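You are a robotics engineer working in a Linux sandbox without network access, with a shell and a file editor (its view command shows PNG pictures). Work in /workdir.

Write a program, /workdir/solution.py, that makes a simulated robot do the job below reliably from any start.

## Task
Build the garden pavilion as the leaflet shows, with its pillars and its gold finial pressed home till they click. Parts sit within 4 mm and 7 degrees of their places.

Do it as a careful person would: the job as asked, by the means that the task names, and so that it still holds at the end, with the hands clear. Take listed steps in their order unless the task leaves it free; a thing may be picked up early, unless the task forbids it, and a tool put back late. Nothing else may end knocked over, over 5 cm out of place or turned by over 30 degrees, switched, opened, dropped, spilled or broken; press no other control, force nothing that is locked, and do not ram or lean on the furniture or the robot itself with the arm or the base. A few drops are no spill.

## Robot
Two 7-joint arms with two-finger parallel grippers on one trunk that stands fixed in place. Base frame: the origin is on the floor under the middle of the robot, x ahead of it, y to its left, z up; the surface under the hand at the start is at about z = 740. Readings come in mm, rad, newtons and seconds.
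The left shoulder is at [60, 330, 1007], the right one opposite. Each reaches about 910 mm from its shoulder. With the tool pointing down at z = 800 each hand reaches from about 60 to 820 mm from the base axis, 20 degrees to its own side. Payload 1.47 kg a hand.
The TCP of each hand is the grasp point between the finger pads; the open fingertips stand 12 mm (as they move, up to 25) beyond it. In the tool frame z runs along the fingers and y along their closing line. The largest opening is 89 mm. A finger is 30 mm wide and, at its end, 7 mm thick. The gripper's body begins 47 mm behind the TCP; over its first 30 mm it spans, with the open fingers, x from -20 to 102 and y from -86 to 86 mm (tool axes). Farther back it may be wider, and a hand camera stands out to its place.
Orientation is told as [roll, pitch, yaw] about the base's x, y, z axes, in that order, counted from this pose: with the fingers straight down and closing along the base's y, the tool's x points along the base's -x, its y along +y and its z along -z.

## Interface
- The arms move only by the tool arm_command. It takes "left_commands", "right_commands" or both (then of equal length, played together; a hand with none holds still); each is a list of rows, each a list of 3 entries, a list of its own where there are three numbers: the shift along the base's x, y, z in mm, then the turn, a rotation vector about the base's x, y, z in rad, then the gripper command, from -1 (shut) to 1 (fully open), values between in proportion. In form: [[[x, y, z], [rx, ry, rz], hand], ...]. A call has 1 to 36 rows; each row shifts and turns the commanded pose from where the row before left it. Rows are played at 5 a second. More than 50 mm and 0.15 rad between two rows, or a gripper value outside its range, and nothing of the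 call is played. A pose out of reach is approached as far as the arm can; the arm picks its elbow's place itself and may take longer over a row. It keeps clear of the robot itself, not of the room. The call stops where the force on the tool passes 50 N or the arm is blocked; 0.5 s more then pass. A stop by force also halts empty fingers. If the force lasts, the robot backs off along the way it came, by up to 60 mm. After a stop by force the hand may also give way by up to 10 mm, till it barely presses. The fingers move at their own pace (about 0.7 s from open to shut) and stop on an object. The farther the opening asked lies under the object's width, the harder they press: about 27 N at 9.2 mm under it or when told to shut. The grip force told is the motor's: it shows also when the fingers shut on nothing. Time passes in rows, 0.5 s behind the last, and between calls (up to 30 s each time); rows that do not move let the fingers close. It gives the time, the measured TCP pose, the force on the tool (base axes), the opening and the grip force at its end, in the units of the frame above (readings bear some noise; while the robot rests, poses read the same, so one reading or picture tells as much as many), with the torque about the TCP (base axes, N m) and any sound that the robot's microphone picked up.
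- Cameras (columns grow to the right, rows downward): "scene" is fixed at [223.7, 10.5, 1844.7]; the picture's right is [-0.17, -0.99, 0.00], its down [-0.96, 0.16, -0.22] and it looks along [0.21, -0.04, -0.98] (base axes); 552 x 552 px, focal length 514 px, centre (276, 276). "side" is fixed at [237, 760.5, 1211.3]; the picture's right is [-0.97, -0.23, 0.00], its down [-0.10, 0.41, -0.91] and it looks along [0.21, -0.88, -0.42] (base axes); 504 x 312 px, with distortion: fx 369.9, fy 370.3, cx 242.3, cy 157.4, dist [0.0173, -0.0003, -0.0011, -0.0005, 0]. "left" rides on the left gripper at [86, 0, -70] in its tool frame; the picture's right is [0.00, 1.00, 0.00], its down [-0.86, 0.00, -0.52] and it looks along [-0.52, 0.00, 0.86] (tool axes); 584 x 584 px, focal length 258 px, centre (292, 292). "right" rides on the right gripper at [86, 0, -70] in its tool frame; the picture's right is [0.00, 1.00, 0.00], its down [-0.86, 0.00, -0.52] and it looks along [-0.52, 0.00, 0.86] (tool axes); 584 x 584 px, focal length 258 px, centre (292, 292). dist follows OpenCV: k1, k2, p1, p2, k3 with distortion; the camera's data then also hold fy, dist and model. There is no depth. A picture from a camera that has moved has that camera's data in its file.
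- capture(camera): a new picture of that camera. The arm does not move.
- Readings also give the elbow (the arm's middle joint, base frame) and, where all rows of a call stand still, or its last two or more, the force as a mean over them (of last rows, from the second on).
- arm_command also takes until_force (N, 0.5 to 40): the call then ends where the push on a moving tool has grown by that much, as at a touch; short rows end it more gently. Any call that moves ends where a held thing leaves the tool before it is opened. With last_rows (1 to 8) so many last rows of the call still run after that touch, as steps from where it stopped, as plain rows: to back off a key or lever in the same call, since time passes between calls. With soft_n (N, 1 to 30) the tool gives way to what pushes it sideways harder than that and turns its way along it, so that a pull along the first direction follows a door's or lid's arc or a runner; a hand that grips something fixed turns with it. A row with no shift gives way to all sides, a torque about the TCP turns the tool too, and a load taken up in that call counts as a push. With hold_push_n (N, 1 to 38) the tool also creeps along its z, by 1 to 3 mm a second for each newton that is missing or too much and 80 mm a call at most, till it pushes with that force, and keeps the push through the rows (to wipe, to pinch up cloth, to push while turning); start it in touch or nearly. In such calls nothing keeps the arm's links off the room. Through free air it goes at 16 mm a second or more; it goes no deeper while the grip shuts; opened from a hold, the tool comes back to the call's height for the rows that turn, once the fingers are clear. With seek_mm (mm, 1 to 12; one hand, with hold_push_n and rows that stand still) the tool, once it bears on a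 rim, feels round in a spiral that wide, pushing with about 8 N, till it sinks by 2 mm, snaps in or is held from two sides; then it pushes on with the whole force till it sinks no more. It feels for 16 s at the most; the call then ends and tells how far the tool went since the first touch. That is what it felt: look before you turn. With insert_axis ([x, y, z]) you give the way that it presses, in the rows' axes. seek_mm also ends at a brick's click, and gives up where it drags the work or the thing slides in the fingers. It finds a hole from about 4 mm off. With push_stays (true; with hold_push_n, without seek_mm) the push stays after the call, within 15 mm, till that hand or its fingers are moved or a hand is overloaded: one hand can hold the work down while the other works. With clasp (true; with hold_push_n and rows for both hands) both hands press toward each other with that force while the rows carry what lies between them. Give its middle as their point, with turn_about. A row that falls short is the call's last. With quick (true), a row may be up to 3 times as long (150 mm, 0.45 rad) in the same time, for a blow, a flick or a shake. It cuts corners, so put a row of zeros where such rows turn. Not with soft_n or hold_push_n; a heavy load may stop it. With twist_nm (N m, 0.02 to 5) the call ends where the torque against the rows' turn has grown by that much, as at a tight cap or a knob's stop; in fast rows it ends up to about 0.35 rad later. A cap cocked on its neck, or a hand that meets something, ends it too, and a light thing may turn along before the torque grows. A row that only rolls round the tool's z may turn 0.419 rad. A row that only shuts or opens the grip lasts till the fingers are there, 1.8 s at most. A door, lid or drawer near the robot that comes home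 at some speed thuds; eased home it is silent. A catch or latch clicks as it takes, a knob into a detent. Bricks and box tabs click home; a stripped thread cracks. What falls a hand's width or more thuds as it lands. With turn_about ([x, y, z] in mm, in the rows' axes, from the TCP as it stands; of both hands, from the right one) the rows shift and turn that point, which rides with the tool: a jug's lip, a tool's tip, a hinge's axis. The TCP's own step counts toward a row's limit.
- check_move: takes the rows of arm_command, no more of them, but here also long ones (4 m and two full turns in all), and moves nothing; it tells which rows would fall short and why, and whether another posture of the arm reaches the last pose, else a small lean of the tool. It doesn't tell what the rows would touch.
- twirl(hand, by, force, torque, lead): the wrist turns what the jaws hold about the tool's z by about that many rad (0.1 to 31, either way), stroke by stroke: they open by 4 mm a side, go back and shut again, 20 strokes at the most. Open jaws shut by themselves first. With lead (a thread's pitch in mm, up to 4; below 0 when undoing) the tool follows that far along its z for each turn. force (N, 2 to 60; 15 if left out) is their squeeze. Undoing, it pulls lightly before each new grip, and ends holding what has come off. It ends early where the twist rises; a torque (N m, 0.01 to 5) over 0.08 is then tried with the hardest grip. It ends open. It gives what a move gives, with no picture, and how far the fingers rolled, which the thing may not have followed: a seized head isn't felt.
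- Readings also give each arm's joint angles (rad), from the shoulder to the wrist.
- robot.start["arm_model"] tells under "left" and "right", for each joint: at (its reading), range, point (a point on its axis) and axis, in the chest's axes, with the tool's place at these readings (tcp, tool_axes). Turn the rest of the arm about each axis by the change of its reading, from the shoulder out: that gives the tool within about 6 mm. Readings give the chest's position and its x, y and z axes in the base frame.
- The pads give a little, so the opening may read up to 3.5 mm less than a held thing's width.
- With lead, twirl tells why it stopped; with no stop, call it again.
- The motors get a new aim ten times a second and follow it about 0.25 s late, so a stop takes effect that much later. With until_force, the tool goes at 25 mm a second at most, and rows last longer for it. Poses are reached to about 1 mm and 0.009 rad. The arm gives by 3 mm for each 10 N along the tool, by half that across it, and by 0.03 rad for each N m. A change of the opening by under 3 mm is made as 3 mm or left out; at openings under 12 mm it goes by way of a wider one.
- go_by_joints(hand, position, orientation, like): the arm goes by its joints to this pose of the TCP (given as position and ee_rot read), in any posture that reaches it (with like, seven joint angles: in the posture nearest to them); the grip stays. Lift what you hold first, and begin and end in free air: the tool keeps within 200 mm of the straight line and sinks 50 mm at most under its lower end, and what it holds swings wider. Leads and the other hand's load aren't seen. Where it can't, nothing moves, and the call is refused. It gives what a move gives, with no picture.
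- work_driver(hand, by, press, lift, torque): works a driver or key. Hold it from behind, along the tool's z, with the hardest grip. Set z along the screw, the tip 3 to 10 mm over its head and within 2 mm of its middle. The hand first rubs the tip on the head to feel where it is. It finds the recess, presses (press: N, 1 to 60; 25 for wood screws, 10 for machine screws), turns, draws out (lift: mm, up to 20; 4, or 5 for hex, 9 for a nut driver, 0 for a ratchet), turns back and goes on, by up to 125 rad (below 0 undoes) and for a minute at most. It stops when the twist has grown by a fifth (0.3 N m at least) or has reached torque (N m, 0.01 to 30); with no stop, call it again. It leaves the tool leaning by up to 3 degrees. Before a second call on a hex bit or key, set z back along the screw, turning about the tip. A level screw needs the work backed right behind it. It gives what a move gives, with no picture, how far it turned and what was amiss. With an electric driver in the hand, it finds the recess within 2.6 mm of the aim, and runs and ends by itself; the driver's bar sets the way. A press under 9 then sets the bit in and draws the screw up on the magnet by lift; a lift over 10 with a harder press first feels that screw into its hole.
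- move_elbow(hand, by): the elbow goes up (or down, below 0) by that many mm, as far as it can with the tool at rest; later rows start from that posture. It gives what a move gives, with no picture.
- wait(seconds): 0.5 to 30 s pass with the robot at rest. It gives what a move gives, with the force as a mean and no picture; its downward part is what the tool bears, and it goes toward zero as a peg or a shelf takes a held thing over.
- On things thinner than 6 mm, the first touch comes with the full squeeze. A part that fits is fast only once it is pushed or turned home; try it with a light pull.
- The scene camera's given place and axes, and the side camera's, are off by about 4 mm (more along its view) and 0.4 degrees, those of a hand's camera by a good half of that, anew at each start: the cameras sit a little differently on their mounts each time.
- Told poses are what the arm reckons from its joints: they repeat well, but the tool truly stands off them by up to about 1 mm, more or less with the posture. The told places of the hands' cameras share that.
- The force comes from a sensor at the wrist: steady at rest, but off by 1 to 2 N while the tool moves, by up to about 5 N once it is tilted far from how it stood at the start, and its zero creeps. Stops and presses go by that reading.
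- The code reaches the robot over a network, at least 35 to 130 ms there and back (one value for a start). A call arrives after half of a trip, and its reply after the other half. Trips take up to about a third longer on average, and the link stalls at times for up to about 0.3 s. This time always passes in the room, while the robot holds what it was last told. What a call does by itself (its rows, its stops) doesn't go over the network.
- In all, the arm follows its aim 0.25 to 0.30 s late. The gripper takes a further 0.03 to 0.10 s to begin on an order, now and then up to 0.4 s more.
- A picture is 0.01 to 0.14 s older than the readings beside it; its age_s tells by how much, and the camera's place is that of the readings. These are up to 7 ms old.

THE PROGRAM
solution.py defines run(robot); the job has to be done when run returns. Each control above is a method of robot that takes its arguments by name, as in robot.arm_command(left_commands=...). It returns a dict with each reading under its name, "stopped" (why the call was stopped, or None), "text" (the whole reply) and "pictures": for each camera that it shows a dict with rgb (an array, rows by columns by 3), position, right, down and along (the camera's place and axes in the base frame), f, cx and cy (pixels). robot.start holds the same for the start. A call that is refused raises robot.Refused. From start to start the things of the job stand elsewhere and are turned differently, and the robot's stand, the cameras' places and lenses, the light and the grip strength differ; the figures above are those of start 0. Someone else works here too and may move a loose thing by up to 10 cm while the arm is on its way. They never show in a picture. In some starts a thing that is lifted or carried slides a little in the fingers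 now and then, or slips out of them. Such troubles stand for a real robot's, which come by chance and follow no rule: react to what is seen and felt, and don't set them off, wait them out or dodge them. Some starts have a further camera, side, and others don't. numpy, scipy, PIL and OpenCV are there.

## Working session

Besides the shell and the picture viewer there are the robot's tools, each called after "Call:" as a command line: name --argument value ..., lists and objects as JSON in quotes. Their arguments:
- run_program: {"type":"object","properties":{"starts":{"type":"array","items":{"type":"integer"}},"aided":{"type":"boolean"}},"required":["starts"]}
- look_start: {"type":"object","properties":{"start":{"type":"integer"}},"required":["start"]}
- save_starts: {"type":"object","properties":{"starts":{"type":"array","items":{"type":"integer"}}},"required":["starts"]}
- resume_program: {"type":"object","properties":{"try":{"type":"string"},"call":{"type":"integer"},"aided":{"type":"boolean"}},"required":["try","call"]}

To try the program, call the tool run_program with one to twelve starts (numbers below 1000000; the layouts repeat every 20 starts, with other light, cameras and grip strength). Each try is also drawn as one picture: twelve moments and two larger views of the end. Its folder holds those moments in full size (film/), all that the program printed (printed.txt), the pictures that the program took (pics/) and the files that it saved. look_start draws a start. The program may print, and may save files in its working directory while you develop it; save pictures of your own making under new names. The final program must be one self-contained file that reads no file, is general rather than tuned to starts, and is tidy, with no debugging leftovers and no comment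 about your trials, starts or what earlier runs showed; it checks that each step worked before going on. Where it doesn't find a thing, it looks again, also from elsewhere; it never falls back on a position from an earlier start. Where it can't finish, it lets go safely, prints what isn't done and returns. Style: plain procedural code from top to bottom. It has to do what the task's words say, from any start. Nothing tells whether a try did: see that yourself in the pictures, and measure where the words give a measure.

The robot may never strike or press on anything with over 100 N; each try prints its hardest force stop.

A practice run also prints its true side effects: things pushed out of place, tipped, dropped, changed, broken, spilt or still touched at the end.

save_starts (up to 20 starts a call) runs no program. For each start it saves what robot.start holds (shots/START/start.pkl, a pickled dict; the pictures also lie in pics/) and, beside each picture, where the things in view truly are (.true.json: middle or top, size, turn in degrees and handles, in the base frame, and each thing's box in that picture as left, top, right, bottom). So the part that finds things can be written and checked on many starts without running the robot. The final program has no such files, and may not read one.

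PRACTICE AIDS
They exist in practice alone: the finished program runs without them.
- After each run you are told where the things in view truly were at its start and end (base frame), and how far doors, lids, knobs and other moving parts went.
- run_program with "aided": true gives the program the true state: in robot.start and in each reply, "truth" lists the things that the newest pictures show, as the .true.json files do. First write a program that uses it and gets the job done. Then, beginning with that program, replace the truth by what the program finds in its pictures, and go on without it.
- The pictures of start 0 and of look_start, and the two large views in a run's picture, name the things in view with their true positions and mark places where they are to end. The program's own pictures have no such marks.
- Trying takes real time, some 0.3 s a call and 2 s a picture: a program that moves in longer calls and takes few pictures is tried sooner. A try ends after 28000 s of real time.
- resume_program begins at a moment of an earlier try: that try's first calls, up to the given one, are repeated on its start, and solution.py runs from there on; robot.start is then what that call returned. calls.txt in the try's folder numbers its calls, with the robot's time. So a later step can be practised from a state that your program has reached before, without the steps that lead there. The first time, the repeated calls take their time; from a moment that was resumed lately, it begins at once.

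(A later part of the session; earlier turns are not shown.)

View /workdir/pics/a.png

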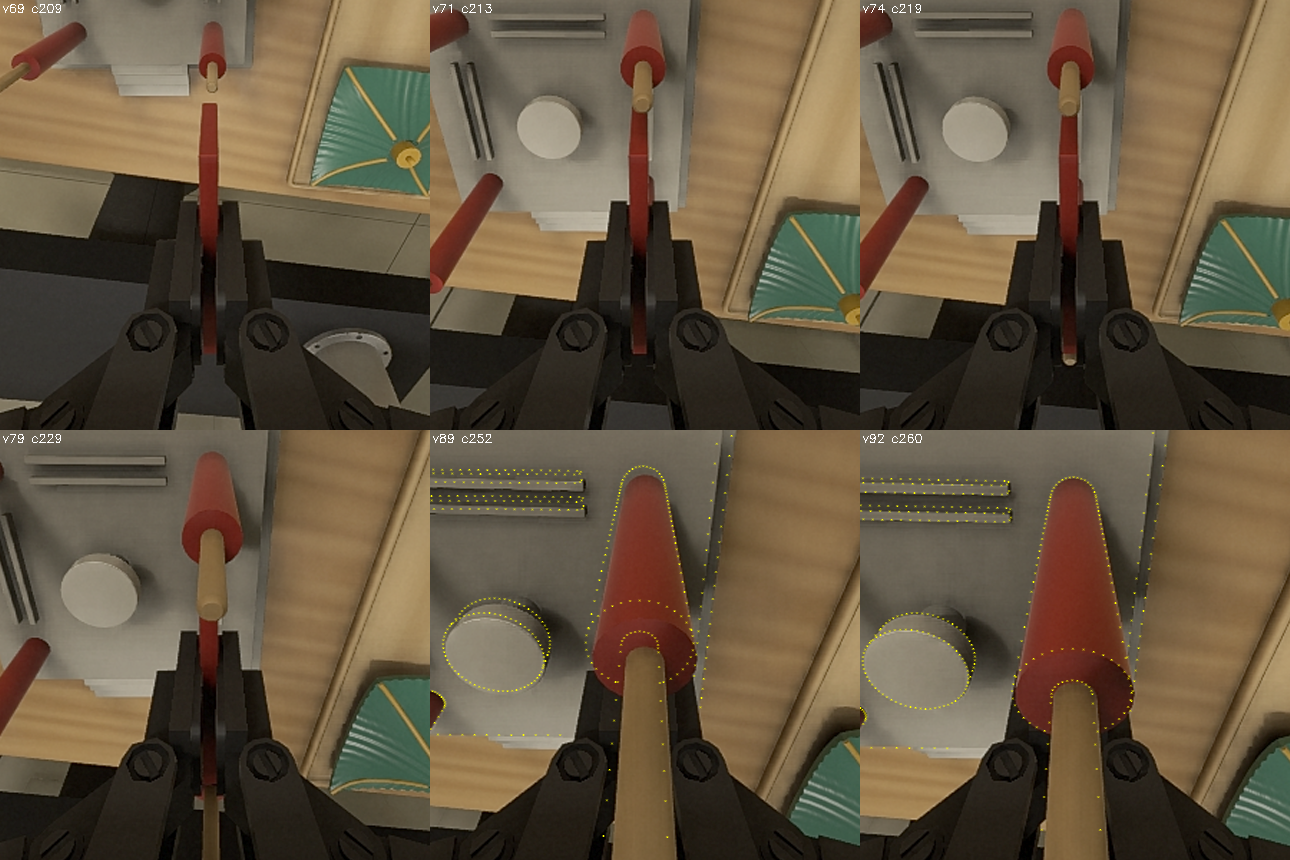

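```bash
cd /workdir && wc -l src/*.py dev/*.py && cat src/00_head.py src/10_geometry.py src/20_kit.py
```

```text
   27 src/00_head.py
  179 src/10_geometry.py
  104 src/20_kit.py
  311 src/30_vision.py
  156 src/40_motion.py
   90 src/50_survey.py
  112 src/60_plan.py
  157 src/70_handle.py
   33 src/80_main.py
   33 dev/base.py
   51 dev/cal0.py
   32 dev/col.py
   14 dev/data0.py
   54 dev/fit0.py
    7 dev/head.py
   18 dev/hooks.py
   33 dev/load.py
   11 dev/sh.py
   27 dev/t_find.py
   31 dev/t_plan.py
   24 dev/vis.py
   12 dev/x_survey.py
 1516 total
"""Builds the garden pavilion in the order of its leaflet.

The hand cameras are calibrated on the terrace. Parts are found by their colour and measured by
fitting their edges. Each part is looked at again before it is gripped and once it is in the
fingers, lowered into its place by feel, and checked there. Lengths are in mm, angles in rad.
"""
from itertools import product
from types import SimpleNamespace as Record

import cv2
import numpy as np
from numpy.linalg import inv, norm
from scipy import ndimage
from scipy.optimize import least_squares
from scipy.spatial.transform import Rotation

PI = np.pi
DEG = PI / 180
UP = np.array([0.0, 0.0, 1.0])

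job = Record()  # the robot, its hands, the parts found so far and the height of the bench


class Trouble(Exception):
    """A step did not work."""


# ---------------------------------------------------------------- geometry


def frame(p=(0, 0, 0), turn=(0, 0, 0)):
    """A 4 x 4 pose from a position and a rotation vector."""
    T = np.eye(4)
    T[:3, :3] = cv2.Rodrigues(np.array(turn, float))[0]
    T[:3, 3] = p
    return T


def yawed(angle, p=(0, 0, 0)):
    return frame(p, (0, 0, angle))


def apply(T, points):
    return np.asarray(points, float) @ T[:3, :3].T + T[:3, 3]


def placed(T, p):
    U = T.copy()
    U[:3, 3] = p
    return U


def shifted(T, by):
    return placed(T, T[:3, 3] + by)


def raised(T, by):
    return shifted(T, (0, 0, by))


def turn_between(A, B):
    """The rotation vector, in base axes, that takes pose A's axes to pose B's."""
    return Rotation.from_matrix(B[:3, :3] @ A[:3, :3].T).as_rotvec()


def heading(v):
    return np.arctan2(v[1], v[0])


def bearing(angle):
    return np.array([np.cos(angle), np.sin(angle), 0.0])


def lean(T):
    """The angle between a pose's z axis and the vertical."""
    return np.arccos(np.clip(T[2, 2], -1, 1))


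def levelled(T, about=(0, 0, 0)):
    """The pose set upright about one of its points."""
    return yawed(heading(T[:3, 0]), apply(T, about)) @ frame(np.negative(about))


def ramp(x, zero, one):
    return np.clip((x - zero) / (one - zero), 0, 1)


def wrap(angle, period=2 * PI):
    return (angle + period / 2) % period - period / 2


def box(x, y, z):
    """A box from its (low, high) ranges; a single number stands for a range about zero."""
    ends = np.array([(-r, r) if np.isscalar(r) else r for r in (x, y, z)], float)
    return dict(form="box", mid=ends.mean(1), half=np.abs(ends[:, 1] - ends[:, 0]) / 2)


def rod(radius, z, x=0, y=0, foot=None):
    """An upright cylinder; with another radius at its foot, a cone."""
    return dict(box((x - radius, x + radius), (y - radius, y + radius), z), form="rod", foot=foot or radius)


def ring(radius, z, x=0, y=0):
    """A level circle on a surface, such as the mouth of a hole."""
    return dict(rod(radius, (z, z), x, y), form="ring")


def walls(inner, outer, z):
    """The four boxes of a square tube."""
    spans = [(inner, outer), (-outer, -inner)]
    return [box(outer, span, z) for span in spans] + [box(span, outer, z) for span in spans]


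def cord(radius, points):
    """A thin round rib through the points."""
    return dict(form="cord", radius=radius, points=np.asarray(points, float))


def outline(shape, eye):
    """Points and tangents along the edges of a shape as seen from the eye."""
    if shape["form"] == "cord":
        along = np.gradient(shape["points"], axis=0)
        across = np.cross(along, eye - shape["points"])
        across *= shape["radius"] / norm(across, axis=1)[:, None]
        return np.vstack([shape["points"] + across, shape["points"] - across]), np.vstack([along, along])
    mid, half = shape["mid"], shape["half"]
    points, tangents, lines = [], [], []
    if shape["form"] == "box":
        for axis, a, b in product(range(3), (-1, 1), (-1, 1)):
            lines.append([mid + np.roll([end, a, b], axis) * half for end in (-1, 1)])
    else:
        ends = [(mid + half[2] * UP, half[0]), (mid - half[2] * UP, shape["foot"])]
        a = np.linspace(0, 2 * PI, int(20 + 2.5 * half[0]), endpoint=False)
        for centre, radius in ends[:2 if half[2] else 1]:
            points.append(centre + radius * np.c_[np.cos(a), np.sin(a), 0 * a])
            tangents.append(np.c_[-np.sin(a), np.cos(a), 0 * a])
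        if half[2]:
            to_eye = eye - ends[0][0]
            grazing = (half[0] + (half[0] - shape["foot"]) * to_eye[2] / (2 * half[2])) / (norm(to_eye[:2]) + 1e-9)
            for side in (-1, 1) if abs(grazing) < 0.9 else ():
                out = bearing(heading(to_eye) + side * np.arccos(grazing))
                lines.append([centre + radius * out for centre, radius in ends])
    for start, end in lines:
        n = int(min(norm(end - start) * 0.35, 24))
        points.append(start + np.outer((np.arange(n) + 0.5) / max(n, 1), end - start))
        tangents.append(np.tile(end - start, (n, 1)))
    return np.vstack(points), np.vstack(tangents)


def solid(shapes):
    """The boxes and cylinders that fill the shapes; a cone becomes a pile of discs."""
    solids = []
    for shape in shapes:
        if shape["form"] == "rod" and abs(shape["foot"] - shape["half"][0]) > 0.01:
            z = shape["mid"][2] + np.linspace(-1, 1, 5) * shape["half"][2]
            r = np.linspace(shape["foot"], shape["half"][0], 5)
            solids += [rod(min(r[i:i + 2]), z[i:i + 2]) for i in range(4)]
        elif shape["form"] in ("box", "rod"):
            solids.append(shape)
    return solids


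def hidden_by(shapes, points, eye, grow):
    """Which points lie in or behind the shapes, each grown by so many mm."""
    hidden = np.zeros(len(points), bool)
    points = points.T.copy()
    rays = eye[:, None] - points
    rays[np.abs(rays) < 1e-9] = 1e-9
    for shape in shapes:
        rel, half = points - shape["mid"][:, None], shape["half"][:, None] + grow
        a, b = (-half - rel) / rays, (half - rel) / rays
        enter, leave = np.minimum(a, b), np.maximum(a, b)
        if shape["form"] == "rod":
            flat = (rays[:2] ** 2).sum(0)
            nearest = -(rel[:2] * rays[:2]).sum(0) / flat
            chord = nearest ** 2 - ((rel[:2] ** 2).sum(0) - half[0] ** 2) / flat
            chord = np.sign(chord) * np.sqrt(np.abs(chord))
            enter[:2], leave[:2] = nearest - chord, nearest + chord
        hidden |= np.maximum(enter.max(0), 0) < np.minimum(leave.min(0), 1)
    return hidden


def gap_to(shapes, points):
    """How far each point lies outside the shapes; below zero inside."""
    best, points = np.full(len(points), np.inf), points.T.copy()
    for shape in shapes:
        rel = np.abs(points - shape["mid"][:, None])
        out = rel - shape["half"][:, None]
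        if shape["form"] == "rod":
            out = np.array([norm(rel[:2], axis=0) - shape["half"][0], out[2]])
        best = np.minimum(best, norm(np.maximum(out, 0), axis=0) + np.minimum(out.max(0), 0))
    return best


def skin(shapes, step):
    """Points spread over the surfaces of the shapes."""
    points = []
    for shape in shapes:
        grid = np.stack(np.meshgrid(*[np.linspace(-1, 1, int(2 * h / step) + 2) for h in shape["half"]]), -1)
        grid = grid[np.abs(grid).max(-1) == 1]
        if shape["form"] == "rod":
            grid[:, :2] *= (np.abs(grid[:, :2]).max(1) / (norm(grid[:, :2], axis=1) + 1e-9))[:, None]
        points.append(shape["mid"] + grid * shape["half"])
    return np.vstack(points)


# ---------------------------------------------------------------- the kit and the gripper

DECK = 24  # height of the terrace's floor
BAY = 50  # pillars and grooves stand this far from the terrace's middle; its steps face its -x
SIDES = (1, -1)
CORNERS = list(product(SIDES, SIDES))


def kind(colour, edges, folds, width=0, grip=(0, 0, 0), gates=(0,), bulk=(), paint=None, rests=(), flips=False):
    """Describes a kind of part, upright in its own frame.

    edges are the shapes that show in a picture, bulk is what else it fills, and paint lists the
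    shapes that bear its colour. It looks the same folds times in a turn (0: round), and also upside
    down if it flips. The fingers close along its y on this width; grip tells at what height, how far
    their tips reach beyond that, and how far they may move along its x. gates are the heights above
    its place at which it has to thread in. rests are the turns that lay it down in other ways.
    """
    solids = solid(edges) + list(bulk)
    points = skin(solids, 5)
    painted = solid(paint or edges)
    inside = skin([dict(s, half=np.maximum(s["half"] - 1.5, 0.1)) for s in painted], 3)
    around = skin([dict(s, half=s["half"] + 5) for s in solids], 4)
    around = around[(gap_to(solids, around) > 4) & (gap_to(painted, around) < 10)]
    pick = np.random.default_rng(0).permutation
    return Record(colour=colour, edges=edges, solids=solids, points=points, inside=pick(inside)[:100],
                  around=pick(around)[:1000], middle=(points.min(0) + points.max(0)) / 2,
                  radius=norm(np.ptp(points, axis=0)) / 2, folds=folds, flips=flips, width=width, grip=grip,
                  gates=gates, rests=[(0, 0, 0), *rests])


def ridges(inner, outer, heights):
    """The four gold ribs that run down a roof's diagonals."""
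    u = np.linspace(0, 1, 14)
    r = inner + (outer - inner) * u
    z = np.polyval(np.polyfit(np.linspace(0, 1, 4), heights, 3), u)
    return [cord(1.1, np.c_[a * r, b * r, z]) for a, b in CORNERS]


def beam(colour, gate):
    return kind(colour, [box(68, 6.9, (0, 11))] + [ring(3.4, z, s * BAY) for s in SIDES for z in (0, 11)],
                folds=2, flips=True, width=14, grip=(7, 4.7, 8), gates=[gate], rests=[(PI / 2, 0, 0)])


LARGE_SLOPES = [box(82, 82, (19, 23)), box(62, 62, (23, 28)), box(48, 48, (28, 34)), box(37, 37, (34, 41)),
                box(27, 27, (41, 49.5))]
SMALL_SLOPES = [box(56, 56, (9, 14)), box(40, 40, (14, 19)), box(29, 29, (19, 24)), box(20, 20, (24, 30)),
                box(12, 12, (30, 38))]
KIT = {
    "terrace": kind("grey", [box(73.8, 73.8, (7, DECK)), box(82, 82, (0, 7)), rod(2.5, (DECK, 31))]
                    + [ring(4.8, DECK, a * BAY, b * BAY) for a, b in CORNERS]
                    + [box(29.8, (a * BAY + b * 3, a * BAY + b * 5.75), (DECK, 29.8)) for a, b in CORNERS]
                    + [box((BAY + s * 3, BAY + s * 5.75), 29.8, (DECK, 29.8)) for s in SIDES],
                    folds=1, bulk=[box((-106, -74), 30, (0, 8)), box((-96, -74), 30, (8, 16)),
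                                   box((-86, -74), 30, (16, 22))],
                    paint=walls(70, 82, (0, 3)) + [box((-106, -82), 30, (0, 3))]),
    "table": kind("grey", [rod(16.9, (18.6, 27.8)), rod(7, (0, 18.6), foot=8.8)], folds=0, width=34,
                  grip=(23.5, 9, 0), gates=[7], rests=[(0, 66 * DEG, 0), (0, PI, 0)]),
    "pillar": kind("red", [rod(7.4, (0, 85)), rod(2.55, (85, 116.7)), rod(4.1, (-11.8, 0))], folds=0, width=15,
                   grip=(75, 13, 0), gates=[12], paint=[rod(7.4, (0, 85))], rests=[(0, PI / 2, 0)]),
    "railing": kind("red", [box(41.4, 2.25, (0, 34))], folds=2, flips=True, width=4.8, grip=(29, 9, 8),
                    gates=[85, 6], rests=[(PI / 2, 0, 0)],
                    paint=[box(41.4, 2.3, (29.5, 34)), box(41.4, 2.3, (0, 4.5))]
                    + [box((s * 37, s * 41.4), 2.3, (0, 34)) for s in SIDES]),
    "capital": kind("gold", [rod(10.8, (0, 12), foot=9.3), ring(3.1, 12), ring(3.1, 0)], folds=0, width=21,
                    grip=(10, 7.5, 0), gates=[32], rests=[(0, 83 * DEG, 0), (0, PI, 0)]),
    "blue beam": beam("blue", 20),
    "green beam": beam("green", 9),
    "large roof": kind("teal", [box(19.7, 19.7, (49.6, 64.8))] + ridges(29, 79, (47.6, 36.8, 30.2, 32.6)), folds=4,
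                       width=40, grip=(59, 7, 0), gates=[18], paint=walls(72, 81, (23, 27)),
                       bulk=LARGE_SLOPES + [box(42.3, 42.3, (0, 19))]),
    "window storey": kind("red", walls(20.7, 25, (0, 30)), folds=4, flips=True, width=50,
                          grip=(22, 12, 0), gates=[15], rests=[(0, PI / 2, 0)]),
    "small roof": kind("teal", [rod(9, (41, 53)), rod(2.3, (53, 60))] + ridges(13, 53, (37.8, 27, 20, 20)), folds=4,
                       width=18, grip=(49, 6.5, 0), gates=[9], paint=walls(47, 55, (13, 17)),
                       bulk=SMALL_SLOPES + [box(20, 20, (0, 9))]),
    "finial": kind("gold", [rod(9.45, (0, 11.8), foot=9), rod(4.4, (11.8, 17.5), foot=9.45),
                            rod(0.8, (21.8, 31), foot=6.4)], folds=0, width=19, grip=(9, 6.5, 0), gates=[7],
                   bulk=[rod(4.4, (17.5, 21.8))], rests=[(0, PI / 2, 0)]),
}
CLICKING = ("pillar", "finial")

WIDEST = 88.9
DOWN = frame(turn=(0, PI, 0))  # the tool's axes at zero roll, pitch and yaw
MOUNT = frame((85.8, 0, -70.2), (0, -0.5439, 0)) @ yawed(PI / 2)  # the camera's nominal pose on the tool
PALM = [box(23, 54, (-80, -47)), box(32, 54, (-120, -80)), box(38, 50, (-150, -120)), rod(48, (-290, -150)),
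        box((-60, -30), 18, (-122, -83)), box((30, 55), 7, (-128, -98)), box((55, 75), 7, (-112, -85))]
CAMERA_BODY = box((69, 104), 15, (-103, -66))


def fingertip(opening):
    """How far beyond the TCP the fingers end; they swing on an arc."""
    return np.sqrt(54.7 ** 2 - (35 - (WIDEST - opening) / 2) ** 2) - 30


def fingers(opening):
    tip, half = fingertip(opening), opening / 2
    return [shape for s in SIDES for shape in (
        box(16, (s * half, s * (half + 7)), (tip - 42, tip - 2.5)),
        box(13.5, (s * half, s * (half + 7)), (tip - 3, tip)),
        box(9, (s * half, s * (half + 12)), (tip - 42, tip - 7.5)),
        box(14, (s * (half + 2), s * (half + 22)), (tip - 60, tip - 42)),
        box(13, (s * (half / 2 + 6), s * (half + 48)), (-85, tip - 58)))]
```

```bash
cd /workdir && cat src/30_vision.py
```

```text
# ---------------------------------------------------------------- pictures


def project(view, points):
    """Pixels of points in the base frame; those behind the camera land far outside the picture."""
    local = apply(inv(view.camera), points)
    return local[..., :2] / np.maximum(local[..., 2:], 1e-3) * view.f + view.centre


def sample(image, pixels, method=cv2.INTER_LINEAR):
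    pixels = np.clip(pixels, -9, 9999).astype(np.float32)
    return cv2.remap(image, pixels[..., 0], pixels[..., 1], method)


def colour_map(view, colour):
    """For each pixel, from 0 to 1, how well it has the colour."""
    if colour not in view.maps:
        rgb = (cv2.GaussianBlur(view.rgb.astype(np.float32), (0, 0), 0.6) + 4) / (view.hand.grey + 4)
        rg, gb = np.log(rgb[..., 0] / rgb[..., 1]), np.log(rgb[..., 1] / rgb[..., 2])
        view.maps = {name: value.astype(np.float32) for name, value in dict(
            grey=ramp(np.hypot(rg, gb), 0.2, 0.12) * ramp(rgb[..., 1], 0.25, 0.4),
            gold=ramp(gb - 1.7 * rg, 0.06, 0.2) * ramp(rg, 0, 0.08),
            red=ramp(rg - gb, 0.03, 0.25) * ramp(rg, 0.15, 0.3),
            green=ramp(rg, -0.08, -0.2) * ramp(gb + 0.5 * rg, 0, 0.06),
            teal=ramp(rg, -0.05, -0.15) * ramp(gb + 0.5 * rg, 0.1, 0.03) * ramp(gb, -0.15, -0.05),
            blue=ramp(gb, -0.1, -0.25)).items()}
    return view.maps[colour]


def in_sight(view, points, own):
    """Which points show in the picture, clear of the hand and of all parts but the own ones."""
    pixels = project(view, points)
    seen = (pixels.min(1) > 6) & (pixels[:, 0] < view.rgb.shape[1] - 7) & (pixels[:, 1] < view.rgb.shape[0] - 7)
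    holds_it = any(part is view.load for part in own)
    screens = [(fingers(view.opening) + PALM, view.tool, 0.4 if holds_it else 1.5)]
    eye = view.camera[:3, 3]
    rays = (points - eye) / norm(points - eye, axis=1)[:, None]
    for part in job.parts:
        pose = view.tool @ view.load_pose if part is view.load else part.pose
        middle = apply(pose, part.kind.middle) - eye
        in_line = middle @ middle - (rays @ middle).max() ** 2 < (part.kind.radius + 6) ** 2
        if in_line and not any(part is other for other in own):
            screens.append((part.kind.solids, pose, 6 if "roof" in part.name else 1))
    for shapes, pose, margin in screens:
        back = inv(pose)
        seen[seen] = ~hidden_by(shapes, apply(back, points[seen]), apply(back, eye), margin)
    return seen


def visible_edges(view, group):
    """Points on the visible edges of a group of (part, pose), their pixels and their normals there."""
    eye = view.camera[:3, 3]
    points, tangents = [], []
    for part, pose in group:
        for shape in part.kind.edges:
            p, t = outline(shape, apply(inv(pose), eye))
            points.append(apply(pose, p))
            tangents.append(t @ pose[:3, :3].T)
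    points, tangents = np.vstack(points), np.vstack(tangents)
    seen = in_sight(view, points, [part for part, _ in group])
    for part, pose in group:
        seen[seen] = ~hidden_by(part.kind.solids, apply(inv(pose), points[seen]), apply(inv(pose), eye), -0.05)
    points, tangents = points[seen], tangents[seen]
    pixels = project(view, points)
    along = project(view, points + 1e-3 * tangents) - pixels
    return points, pixels, along[:, ::-1] * (1, -1) / (norm(along, axis=1)[:, None] + 1e-12)


def edge_profiles(view, pixels, normals, span):
    """Across each edge, in half pixels: the offsets, the slope of the light and its contrast."""
    offsets = np.arange(-span - 1, span + 1.1, 0.5)
    line = pixels[:, None] + offsets[:, None] * normals[:, None]
    along = (normals[:, ::-1] * (1, -1))[:, None]
    light = sum(sample(view.light, line + k * along, cv2.INTER_CUBIC) for k in (-1, 0, 1)) / 3
    tone = np.maximum(light, 0.002) ** 0.45
    return offsets[1:-1], norm(light[:, 2:] - light[:, :-2], axis=2), norm(tone[:, 2:] - tone[:, :-2], axis=2)


def nearest_edges(view, pixels, normals, span):
    """How far along each normal the picture shows an edge, and how plain that is (0 to 1)."""
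    offsets, slope, contrast = edge_profiles(view, pixels, normals, span)
    before, here, after, offsets = slope[:, :-2], slope[:, 1:-1], slope[:, 2:], offsets[1:-1]
    peaks = ((here > before) & (here >= after)) * contrast[:, 1:-1]
    best = np.arange(len(pixels)), (np.sqrt(peaks) * np.exp(-(offsets / span) ** 2)).argmax(1)
    between = (after - before)[best] / np.maximum((2 * here - before - after)[best], 1e-9)
    return offsets[best[1]] + 0.25 * np.clip(between, -1, 1), ramp(peaks[best], 0.012, 0.05)


def edge_motion(view, points, pixels, normals, about):
    """How far each edge moves along its normal with a shift and turn of the points in the frame about."""
    arms = points - about[:3, 3]
    moves = [np.broadcast_to(axis, points.shape) for axis in about[:3, :3].T]
    moves += [np.cross(axis, arms) for axis in about[:3, :3].T]
    return np.array([((project(view, points + 1e-4 * m) - pixels) * normals).sum(1) * 1e4 for m in moves]).T


def robust_step(motion, offsets, weights, so_far, doubt, tolerance):
    """The change of the unknowns that puts most edges where they are seen, held back by the doubt."""
    step = np.zeros(len(doubt))
    for _ in range(6):
        w = weights / (1 + ((offsets - motion @ step) / tolerance) ** 2) ** 2
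        step = np.linalg.solve(motion.T @ (motion * w[:, None]) + np.diag(doubt ** -2.0),
                               motion.T @ (w * offsets) - so_far / doubt ** 2)
    return step


def search_step(motion, contrast, so_far, doubt):
    """The change, within the doubt, that brings the most contrast under the edges."""
    contrast = ndimage.gaussian_filter1d(np.sqrt(np.minimum(contrast, 0.2)), 1.2, axis=1)
    contrast[:, [0, -1]] = contrast.mean(1)[:, None]
    rows, width = np.arange(len(contrast)), contrast.shape[1]
    steps = np.vstack([0 * doubt, job.random.normal(size=(1200, 6)) * doubt - so_far])
    for spread in (0.4, 0.2, 0.1, 0.05, 0):
        columns = np.clip(np.rint(2 * steps @ motion.T) + width // 2, 0, width - 1).astype(int)
        score = contrast[rows, columns].mean(1) - 0.002 * (((steps + so_far) / doubt) ** 2).sum(1)
        best = steps[np.argsort(-score)[:15]]
        steps = np.vstack([best, np.repeat(best, 25, 0) + job.random.normal(size=(375, 6)) * doubt * spread])
    return steps[0]


def fit(group, views, doubt, axes=np.eye(4)):
    """Moves a group of (part, pose) as one onto the edges in the views.

    doubt tells how far the pose may be off along and about the axes. Returns the first part's
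    new pose and the share of the edges that were found where they belong.
    """
    doubt = np.array(doubt, float)
    part, pose = group[0]
    about = shifted(axes, apply(pose, part.kind.middle) - axes[:3, 3])
    near = min(norm(view.camera[:3, 3] - about[:3, 3]) / view.f for view in views)
    wide = int(np.clip(2.5 * (doubt[:3].max() + doubt[3:].max() * part.kind.radius) / near, 3, 24))
    change, share = np.zeros(6), 0.0
    for span in [wide, wide // 2 + 2] * (wide > 3) + [2.5, 2, 2, 2]:
        moved = about @ frame(change[:3], change[3:]) @ inv(about)
        motion, found = [], []
        for view in views:
            points, pixels, normals = visible_edges(view, [(p, moved @ T) for p, T in group])
            if len(points) > 5:
                motion.append(edge_motion(view, points, pixels, normals, moved @ about))
                found.append(edge_profiles(view, pixels, normals, span)[2] if span > 3
                             else np.column_stack(nearest_edges(view, pixels, normals, span)))
        if not found:
            return pose, 0.0
        motion, found = np.vstack(motion), np.vstack(found)
        if span > 3:
            some = job.random.permutation(len(found))[:500]
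            change += search_step(motion[some], found[some], change, doubt)
        else:
            offsets, plain = found.T
            step = robust_step(motion, offsets, plain * min(4, 400 / len(plain)), change, doubt, span / 3)
            share = np.mean((np.abs(offsets - motion @ step) < 0.75) * plain)
            change += step
    result = about @ frame(change[:3], change[3:]) @ inv(about) @ pose
    dev_fit(group, views, doubt, axes, result, share, change)  #DEV
    return result, share


def colour_share(part, pose, views):
    """The share of the part's painted surface that shows its colour."""
    points = apply(pose, part.kind.inside)
    values = [sample(colour_map(view, part.kind.colour), project(view, points)[None])[0][in_sight(view, points, [part])]
              for view in views]
    values = np.concatenate(values)
    return values.mean() if len(values) > 5 else 0.0


VOXEL = 2.0


def clear_of_hand(view):
    """A mask of the pixels that the hand and its load leave free."""
    if view.free is None:
        rows, columns = view.rgb.shape[:2]
        pixels = np.stack(np.meshgrid(np.arange(1.5, columns, 4), np.arange(1.5, rows, 4)), -1)
        rays = np.c_[(pixels.reshape(-1, 2) - view.centre) / view.f, np.ones(pixels.size // 2)]
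        covered = np.zeros(len(rays), bool)
        screens = [(fingers(view.opening) + PALM, view.tool, 2)]
        if view.load:
            screens.append((view.load.kind.solids, view.tool @ view.load_pose, 5))
        for shapes, pose, margin in screens:
            camera = inv(pose) @ view.camera
            covered |= hidden_by(shapes, apply(camera, 400 * rays), camera[:3, 3], margin)
        view.free = cv2.resize(1 - covered.reshape(pixels.shape[:2]).astype(np.float32), (columns, rows))
    return view.free


def carve(colour, views, corner, size):
    """A grid (z, y, x) that tells how far the views agree that the colour fills each voxel."""
    layers = [np.dstack([colour_map(view, colour) * clear_of_hand(view), clear_of_hand(view)]) for view in views]
    grid = np.zeros(size[::-1], np.float32)
    for k in range(size[2]):
        total = 0
        for view, layer in zip(views, layers):
            back = inv(view.camera)
            lens = np.array([[view.f, 0, view.centre[0]], [0, view.f, view.centre[1]], [0, 0, 1]])
            plane = lens @ np.c_[back[:3, :2] * VOXEL, apply(back, corner + k * VOXEL * UP)]
            total = total + cv2.warpPerspective(layer, plane, tuple(size[:2]),
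                                                flags=cv2.INTER_LINEAR | cv2.WARP_INVERSE_MAP)
        grid[k] = (total[..., 0] / np.maximum(total[..., 1], 2)) ** 2
    return grid


def standing_points(leave_out=None):
    """Points on all known parts but one."""
    points = [apply(part.pose, part.kind.points) for part in job.parts if part is not leave_out]
    return np.vstack(points + [[0, 0, job.bench]])


def cells(points):
    """Where points lie in a height map."""
    return tuple(np.clip(np.rint(points[:, :2] / 8).astype(int) + 150, 0, 299).T)


def height_map(points, floor):
    tops = np.full((300, 300), float(floor))
    np.maximum.at(tops, cells(points), points[:, 2])
    return tops


def best_pose(kind, rest, grid, corner, seeds, ground):
    """The pose near the seeds, resting on the ground, that fills the grid best, and its score."""
    lying = frame(turn=rest) @ frame(-kind.middle)
    eyes = np.array([(a, b, 3) for a, b in CORNERS]) @ lying[:3, :3] * 1e4
    always_on_it = np.all([hidden_by(kind.solids, kind.around, eye, 0) | hidden_by(kind.solids, kind.around, -eye, 0)
                           for eye in eyes], axis=0)
    inside, around = apply(lying, kind.inside), apply(lying, kind.around[~always_on_it][:120])
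    depth = -apply(lying, kind.points)[:, 2].min()

    def filled(points, trials):
        x, y, yaw = trials.T[..., None]
        flat = x + 1j * y + np.exp(1j * yaw) * (points @ (1, 1j, 0))
        places = ground[cells(trials)][:, None] + depth + points[:, 2], flat.imag, flat.real
        index = [((place - origin) / VOXEL + 0.5).astype(int) for place, origin in zip(places, corner[::-1])]
        return grid.take(np.ravel_multi_index(index, grid.shape, mode="clip")).mean(1)

    trials = corner + VOXEL * job.random.choice(seeds, 1200)
    yaws = job.random.uniform(-PI, PI, 1200)
    trials -= Rotation.from_rotvec(np.outer(yaws, UP)).apply(job.random.choice(inside, 1200))
    trials[:, 2] = yaws
    scores = filled(inside, trials) - filled(around, trials)
    for k, kept in enumerate((40, 30, 20, 12, 8, 6, 4, 3, 2, 1)):
        trials = np.repeat(trials[np.argsort(-scores)[:kept]], 16, 0)
        noise = job.random.normal(size=trials.shape) * job.random.integers(2, size=trials.shape) * 0.75 ** k
        noise[::16] = 0
        trials += Rotation.from_rotvec(trials * UP).apply(noise * (kind.radius / 4, kind.radius / 8, 0.15))
        scores = (filled(inside, trials) - filled(around, trials)).reshape(kept, 16)
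        trials, scores = trials[16 * np.arange(kept) + scores.argmax(1)], scores.max(1)
    x, y, yaw = trials[0]
    return yawed(yaw, (x, y, ground[cells(trials)][0] + depth)) @ lying, scores[0]


def new_part(name, pose):
    return Record(name=name, kind=KIT[name], pose=pose, built=False, failures=0, share=1.0)


def middle_of(part):
    return apply(part.pose, part.kind.middle)


def guesses(names, views, centre, radius):
    """Yields, for each unexplained patch of their one colour round the centre, the (part, score) that may be there."""
    def erase(part, margin):
        local = apply(inv(part.pose), corner + VOXEL * full)
        near = np.flatnonzero(norm(local - part.kind.middle, axis=1) < part.kind.radius + margin)
        grid[tuple(full[near[gap_to(part.kind.solids, local[near]) < margin]].T[::-1])] = 0

    colour = KIT[names[0]].colour
    corner = np.array([centre[0] - radius, centre[1] - radius, job.bench - 6])
    grid = carve(colour, views, corner, [int(2 * radius / VOXEL)] * 2 + [56])
    ground = height_map(standing_points(views[0].load), job.bench + 4)
    full, erased = np.argwhere(grid > 0.5)[:, ::-1], 0
    labels = ndimage.label(ndimage.binary_dilation(grid.max(0) > 0.5, iterations=2))[0][full[:, 1], full[:, 0]]
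    for label in np.unique(labels):
        seeds = full[labels == label]
        known, tries = len(job.parts), 0
        while tries < 2 + len(job.parts) - known:
            for part in job.parts[erased:]:
                erase(part, 12 if "roof" in part.name else 7 if part.kind.colour == colour else 3)
            erased, tries = len(job.parts), tries + 1
            seeds = seeds[grid[tuple(seeds.T[::-1])] > 0]
            if len(seeds) < 50:
                break
            tried = [(new_part(name, pose), score) for name in names for pose, score in
                     (best_pose(KIT[name], rest, grid, corner, seeds, ground) for rest in KIT[name].rests)]
            top = max(score for _, score in tried)
            if top < 0.28:
                break
            yield [(part, score) for part, score in tried if score > 0.7 * top]


def overlaps(part):
    points = apply(part.pose, part.kind.inside)
    return any(np.mean(gap_to(other.kind.solids, apply(inv(other.pose), points)) < 1) > 0.25 for other in job.parts)


def find(names, views, centre, radius):
    """Adds to the known parts all others of these kinds that the views show round the centre."""
    for colour in ("teal", "grey", "blue", "green", "red", "gold"):
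        alike = [name for name in names if KIT[name].colour == colour]
        for rivals in guesses(alike, views, centre, radius) if alike else ():
            checked = []
            for part, score in rivals:
                if not overlaps(part):
                    part.pose, part.share = fit([(part, part.pose)], views, (1.5, 1.5, 3, 0.015, 0.015, 0.04))
                    if part.share > 0.6:
                        checked.append((part.share + score / 2, part))
            if checked:
                job.parts.append(max(checked, key=lambda entry: entry[0])[1])
                note("found", job.parts[-1].name, job.parts[-1].share, job.parts[-1].pose[:3, 3], round(lean(job.parts[-1].pose) / DEG))  #DEV
```

```bash
cd /workdir && cat src/40_motion.py src/50_survey.py
```

```text
# ---------------------------------------------------------------- moving and looking

LONGEST = 640  # the farthest that a wrist is taken from its shoulder
HEADROOM = 25  # kept between whatever travels and whatever stands


def new_hand(name, side):
    shoulder = np.add(job.robot.start["chest position"], job.robot.start["arm_model"][name]["point"][0])
    return Record(name=name, side=side, shoulder=shoulder, bias=np.zeros(3), lens=np.eye(4), grip=WIDEST,
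                  grey=np.array([156.0, 150.0, 132.0]), load=None, load_pose=None, parked=False)


def keep(reply):
    """Takes over the readings of a reply."""
    for hand in job.hands:
        hand.told, angles, hand.force, hand.joints, hand.opening = (
            np.array(reply[f"{hand.name}_{key}"], float)
            for key in ("position", "ee_rot", "contact_force", "joint angles", "opening"))
        hand.pose = frame(hand.told + hand.bias, Rotation.from_euler("xyz", angles).as_rotvec()) @ DOWN
    return reply


def play(hand, poses, start=None, **options):
    """Takes the tool through the poses, one a row, and lets it settle. Returns the last reply."""
    grip = float(np.clip(2 * hand.grip / WIDEST - 1, -1, 1))
    poses = [hand.pose if start is None else start, *poses, poses[-1]]
    rows = [[(b[:3, 3] - a[:3, 3]).tolist(), turn_between(a, b).tolist(), grip] for a, b in zip(poses, poses[1:])]
    for first in range(0, len(rows), 36):
        reply = keep(job.robot.arm_command(**{f"{hand.name}_commands": rows[first:first + 36]}, **options))
        dev_call(hand, reply, poses[min(first + 36, len(rows))], len(rows[first:first + 36]), options)  #DEV
        if reply["stopped"]:
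            break
    hand.command = hand.pose if reply["stopped"] else placed(
        poses[-1] @ inv(poses[0]) @ hand.command, hand.command[:3, 3] + poses[-1][:3, 3] - poses[0][:3, 3])
    if hand.load and hand.opening < 0.4 * hand.load.kind.width:
        raise Trouble(f"the {hand.load.name} slipped out of the fingers")
    return reply


def line(start, end, step):
    """Poses from the start (left out) to the end, at most step mm apart."""
    shift, turn = end[:3, 3] - start[:3, 3], turn_between(start, end)
    n = int(max(norm(shift) / step, norm(turn) / 0.14)) + 1
    return [placed(frame(turn=turn * k / n) @ start, start[:3, 3] + shift * k / n) for k in range(1, n + 1)]


def slide(hand, pose, step=10):
    play(hand, line(hand.pose, pose, step))


def feel(hand, pose, step=4, force=4):
    """Goes toward the pose till something is touched. Tells whether it was."""
    return bool(play(hand, line(hand.pose, pose, step), until_force=force)["stopped"])


def set_grip(hand, opening):
    hand.grip = opening
    play(hand, [hand.pose])


def stretch(hand, poses):
    """How far the wrist is from the shoulder when the tool has these poses."""
    axis = poses[..., :3, 2]
    flange = poses[..., :3, 3] - 247 * axis - hand.shoulder
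    along = (flange * axis).sum(-1)
    return np.hypot(along, np.sqrt((flange ** 2).sum(-1) - along ** 2) - 76)


def outward(hand, poses):
    return heading((poses[..., :3, 3] - hand.shoulder).T).T


def swing(hand, poses):
    """How far the wrist is rolled from its middle, where the camera faces the shoulder."""
    return wrap(heading(poses[..., :3, 1].T).T + PI / 2 - outward(hand, poses))


def present_swing(hand):
    rolled = hand.side * hand.joints[6]
    return rolled + wrap(swing(hand, hand.pose) - rolled)


def within_reach(hand, pose):
    while stretch(hand, pose) > LONGEST:
        pose = shifted(pose, -2 * bearing(outward(hand, pose)))
    return pose


def safe_heights(hand, poses):
    """For each pose, the height at which the hand and its load clear the known parts."""
    tops = ndimage.maximum_filter(height_map(standing_points(hand.load), job.bench + 15), 5) + HEADROOM
    body = skin(fingers(hand.grip) + fingers(hand.opening) + PALM + [CAMERA_BODY], 12)
    if hand.load:
        body = np.vstack([body, apply(hand.load_pose, hand.load.kind.points)])
    bodies = [apply(pose, body) for pose in poses]
    return np.array([pose[2, 3] + (tops[cells(points)] - points[:, 2]).max() for pose, points in zip(poses, bodies)])


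def fly(hand, goal):
    """Goes up, over all that is in the way, and down toward the goal as far as there is headroom."""
    start, goal = hand.pose, within_reach(hand, goal)
    spin = swing(hand, goal) + outward(hand, goal) - present_swing(hand) - outward(hand, start)
    tilt, shift = turn_between(start, yawed(-spin) @ goal), goal[:3, 3] - start[:3, 3]
    n = int(max(norm(shift) / 35, (abs(spin) + norm(tilt)) / 0.14)) + 1
    path = [placed(yawed(u * spin) @ frame(turn=u * tilt) @ start, start[:3, 3] + u * shift)
            for u in np.linspace(0, 1, 2 * n + 1)]
    safe = safe_heights(hand, path)
    heights = np.linspace(max(start[2, 3], safe.max()), max(goal[2, 3], safe.max()), n + 1)
    corners = [raised(pose, z - pose[2, 3]) for pose, z in zip(path[::2], heights)]
    corners.append(raised(goal, max(0, safe[-1] - goal[2, 3])))
    poses = [start]
    for corner in corners:
        corner = within_reach(hand, corner)
        if not np.allclose(corner, poses[-1], atol=1e-3):
            poses += line(poses[-1], corner, 20 if len(poses) == 1 else 40)
    stopped = play(hand, poses[1:] or poses)["stopped"]
    if stopped or norm(hand.pose[:3, 3] - poses[-1][:3, 3]) > 12 or norm(turn_between(hand.pose, goal)) > 0.08:
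        raise Trouble(f"the {hand.name} hand did not arrive")


def pointing(hand, spot, roll=0, tilt=0):
    """The tool at the spot, pointing down, with this swing of the wrist; a tilt lifts the camera."""
    return yawed(heading(spot - hand.shoulder) + roll + PI, spot) @ DOWN @ frame(turn=(0, tilt, 0))


def park(hand):
    if not hand.parked:
        fly(hand, pointing(hand, np.array([330, 540 * hand.side, job.bench + 290])))
        hand.parked = True


def travel(hand, goal):
    for other in job.hands:
        if other is not hand:
            park(other)
    hand.parked = False
    fly(hand, goal)


def look(hand):
    """A new view from the hand's camera. It also tells the hand's pose more finely than the readings."""
    picture = job.robot.capture(camera=hand.name)["pictures"][hand.name]
    told = np.eye(4)
    told[:3] = np.column_stack([picture[key] for key in ("right", "down", "along", "position")])
    told[:3, :3] = Rotation.from_matrix(told[:3, :3]).as_matrix()
    DEV.track.append((DEV.calls, hand.name, hand.command, hand.pose, told @ inv(MOUNT), hand.told))  #DEV
    hand.pose = told @ inv(MOUNT)
    hand.bias = hand.pose[:3, 3] - hand.told
    rgb = np.asarray(picture["rgb"], np.uint8)
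    view = Record(hand=hand, tool=hand.pose, camera=told @ hand.lens, f=picture["f"], rgb=rgb,
                  centre=np.array([picture["cx"], picture["cy"]]) - 0.5, light=(rgb.astype(np.float32) / 255) ** 2.2,
                  maps={}, free=None, opening=hand.opening, load=hand.load, load_pose=hand.load_pose)
    dev_view(view)  #DEV
    return view


# ---------------------------------------------------------------- finding the terrace and the parts


def look_round(hand, centre, height=270, radius=140, tilts=(0, 0, 0, 0), aside=0):
    """Views of a spot on the bench from all sides, one for each tilt, by turns to its left and right."""
    centre = np.array([centre[0], centre[1], job.bench + height])
    rolls = np.linspace(1, -1, len(tilts)) * np.copysign(130 * DEG, present_swing(hand))
    views = []
    for roll, tilt in zip(rolls, tilts):
        pose = pointing(hand, centre, roll, tilt)
        eye = centre + (radius - height * np.tan(tilt)) * bearing(heading(pose[:3, 0])) + aside * pose[:3, 1]
        aside = -aside
        travel(hand, placed(pose, eye - pose[:3, :3] @ MOUNT[:3, 3]))
        views.append(look(hand))
    return views


def building():
    """The terrace and what is built on it, as (part, pose)."""
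    return [(part, part.pose) for part in job.parts if part.built]


def move_building(pose):
    motion = pose @ inv(job.terrace.pose)
    for part, _ in building():
        part.pose = motion @ part.pose


def find_terrace(hand, spots):
    """Looks round the spots, one after the other, till the terrace is seen."""
    for spot in spots:
        views = look_round(hand, spot, 380, 150)
        known, job.parts = job.parts, [part for part in job.parts if not part.built]
        rough = [rivals[0] for rivals in guesses(["terrace"], views, spot, 320)]
        job.parts, tried = known, []
        for (guess, _), quarter in product(sorted(rough, key=lambda entry: -entry[1])[:4], range(4)):
            motion = placed(guess.pose, [*guess.pose[:2, 3], job.bench]) @ yawed(quarter * PI / 2) @ inv(job.terrace.pose)
            group = [(part, motion @ pose) for part, pose in building()]
            share = np.mean([fit(group, [view], (4, 4, 2, 0.003, 0.003, 0.03))[1] for view in views[::2]])
            tried.append((share, group[0][1]))
            note("  terrace?", share, group[0][1][:3, 3], heading(group[0][1][:3, 0]) / DEG)  #DEV
        share, pose = max(tried, key=lambda entry: entry[0], default=(0, None))
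        if share > 0.55:
            return move_building(pose)
    raise Trouble("the terrace is not to be seen")


def calibrate(hand):
    """Finds how the hand's camera truly sits on its mount and how it renders the terrace's grey."""
    terrace = job.terrace
    views = look_round(hand, terrace.pose[:3, 3], 240, 70, np.array([0, 25, 0, 0, 25, 0]) * DEG, 80)
    marks = np.array([(a * 60, b * 60, DECK) for a, b in CORNERS])
    seen = []
    for view in views:
        pose, share = fit([(terrace, terrace.pose)], [view], (4, 4, 3, 0.006, 0.006, 0.015))
        if share > 0.5:
            seen.append((view, project(view, apply(pose, marks))))
    if len(seen) < 5:
        raise Trouble(f"the {hand.name} camera does not show the terrace")

    def misfit(x):
        points = apply(terrace.pose @ yawed(x[9], x[6:9]), marks)
        errors = [project(Record(camera=view.camera @ frame(x[:3], x[3:6]), f=view.f, centre=view.centre), points)
                  - pixels for view, pixels in seen]
        return np.r_[np.ravel(errors), 0.1 * x[:3], 50 * x[3:6]]

    x = least_squares(misfit, np.zeros(10), x_scale="jac").x
    note("calibrated", hand.name, x[:3], x[3:6] * 1000, x[6:9], misfit(x).std())  #DEV
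    if misfit(x).std() > 0.6:
        raise Trouble(f"the {hand.name} camera's views of the terrace disagree")
    hand.lens = hand.lens @ frame(x[:3], x[3:6])
    terrace.pose = terrace.pose @ yawed(x[9], x[6:9])
    job.bench = terrace.pose[2, 3]
    floor = apply(terrace.pose, skin([box(35, 35, (DECK, DECK))], 8))
    hand.grey = np.median(np.vstack([sample(view.rgb, project(view, floor)[None])[0] for view in views]), axis=0)


def survey(hand, spot, names):
    """Looks round a spot for parts of these kinds, and keeps the best seen ones, as many as the kit has."""
    find(names, look_round(hand, spot), spot, 280)
    for name in names:
        alike = sorted((part for part in job.parts if part.name == name), key=lambda part: -part.built - part.share)
        for part in alike[sum(place.name == name for place in job.places):]:
            forget(part)


def forget(part):
    job.parts = [other for other in job.parts if other is not part]
```

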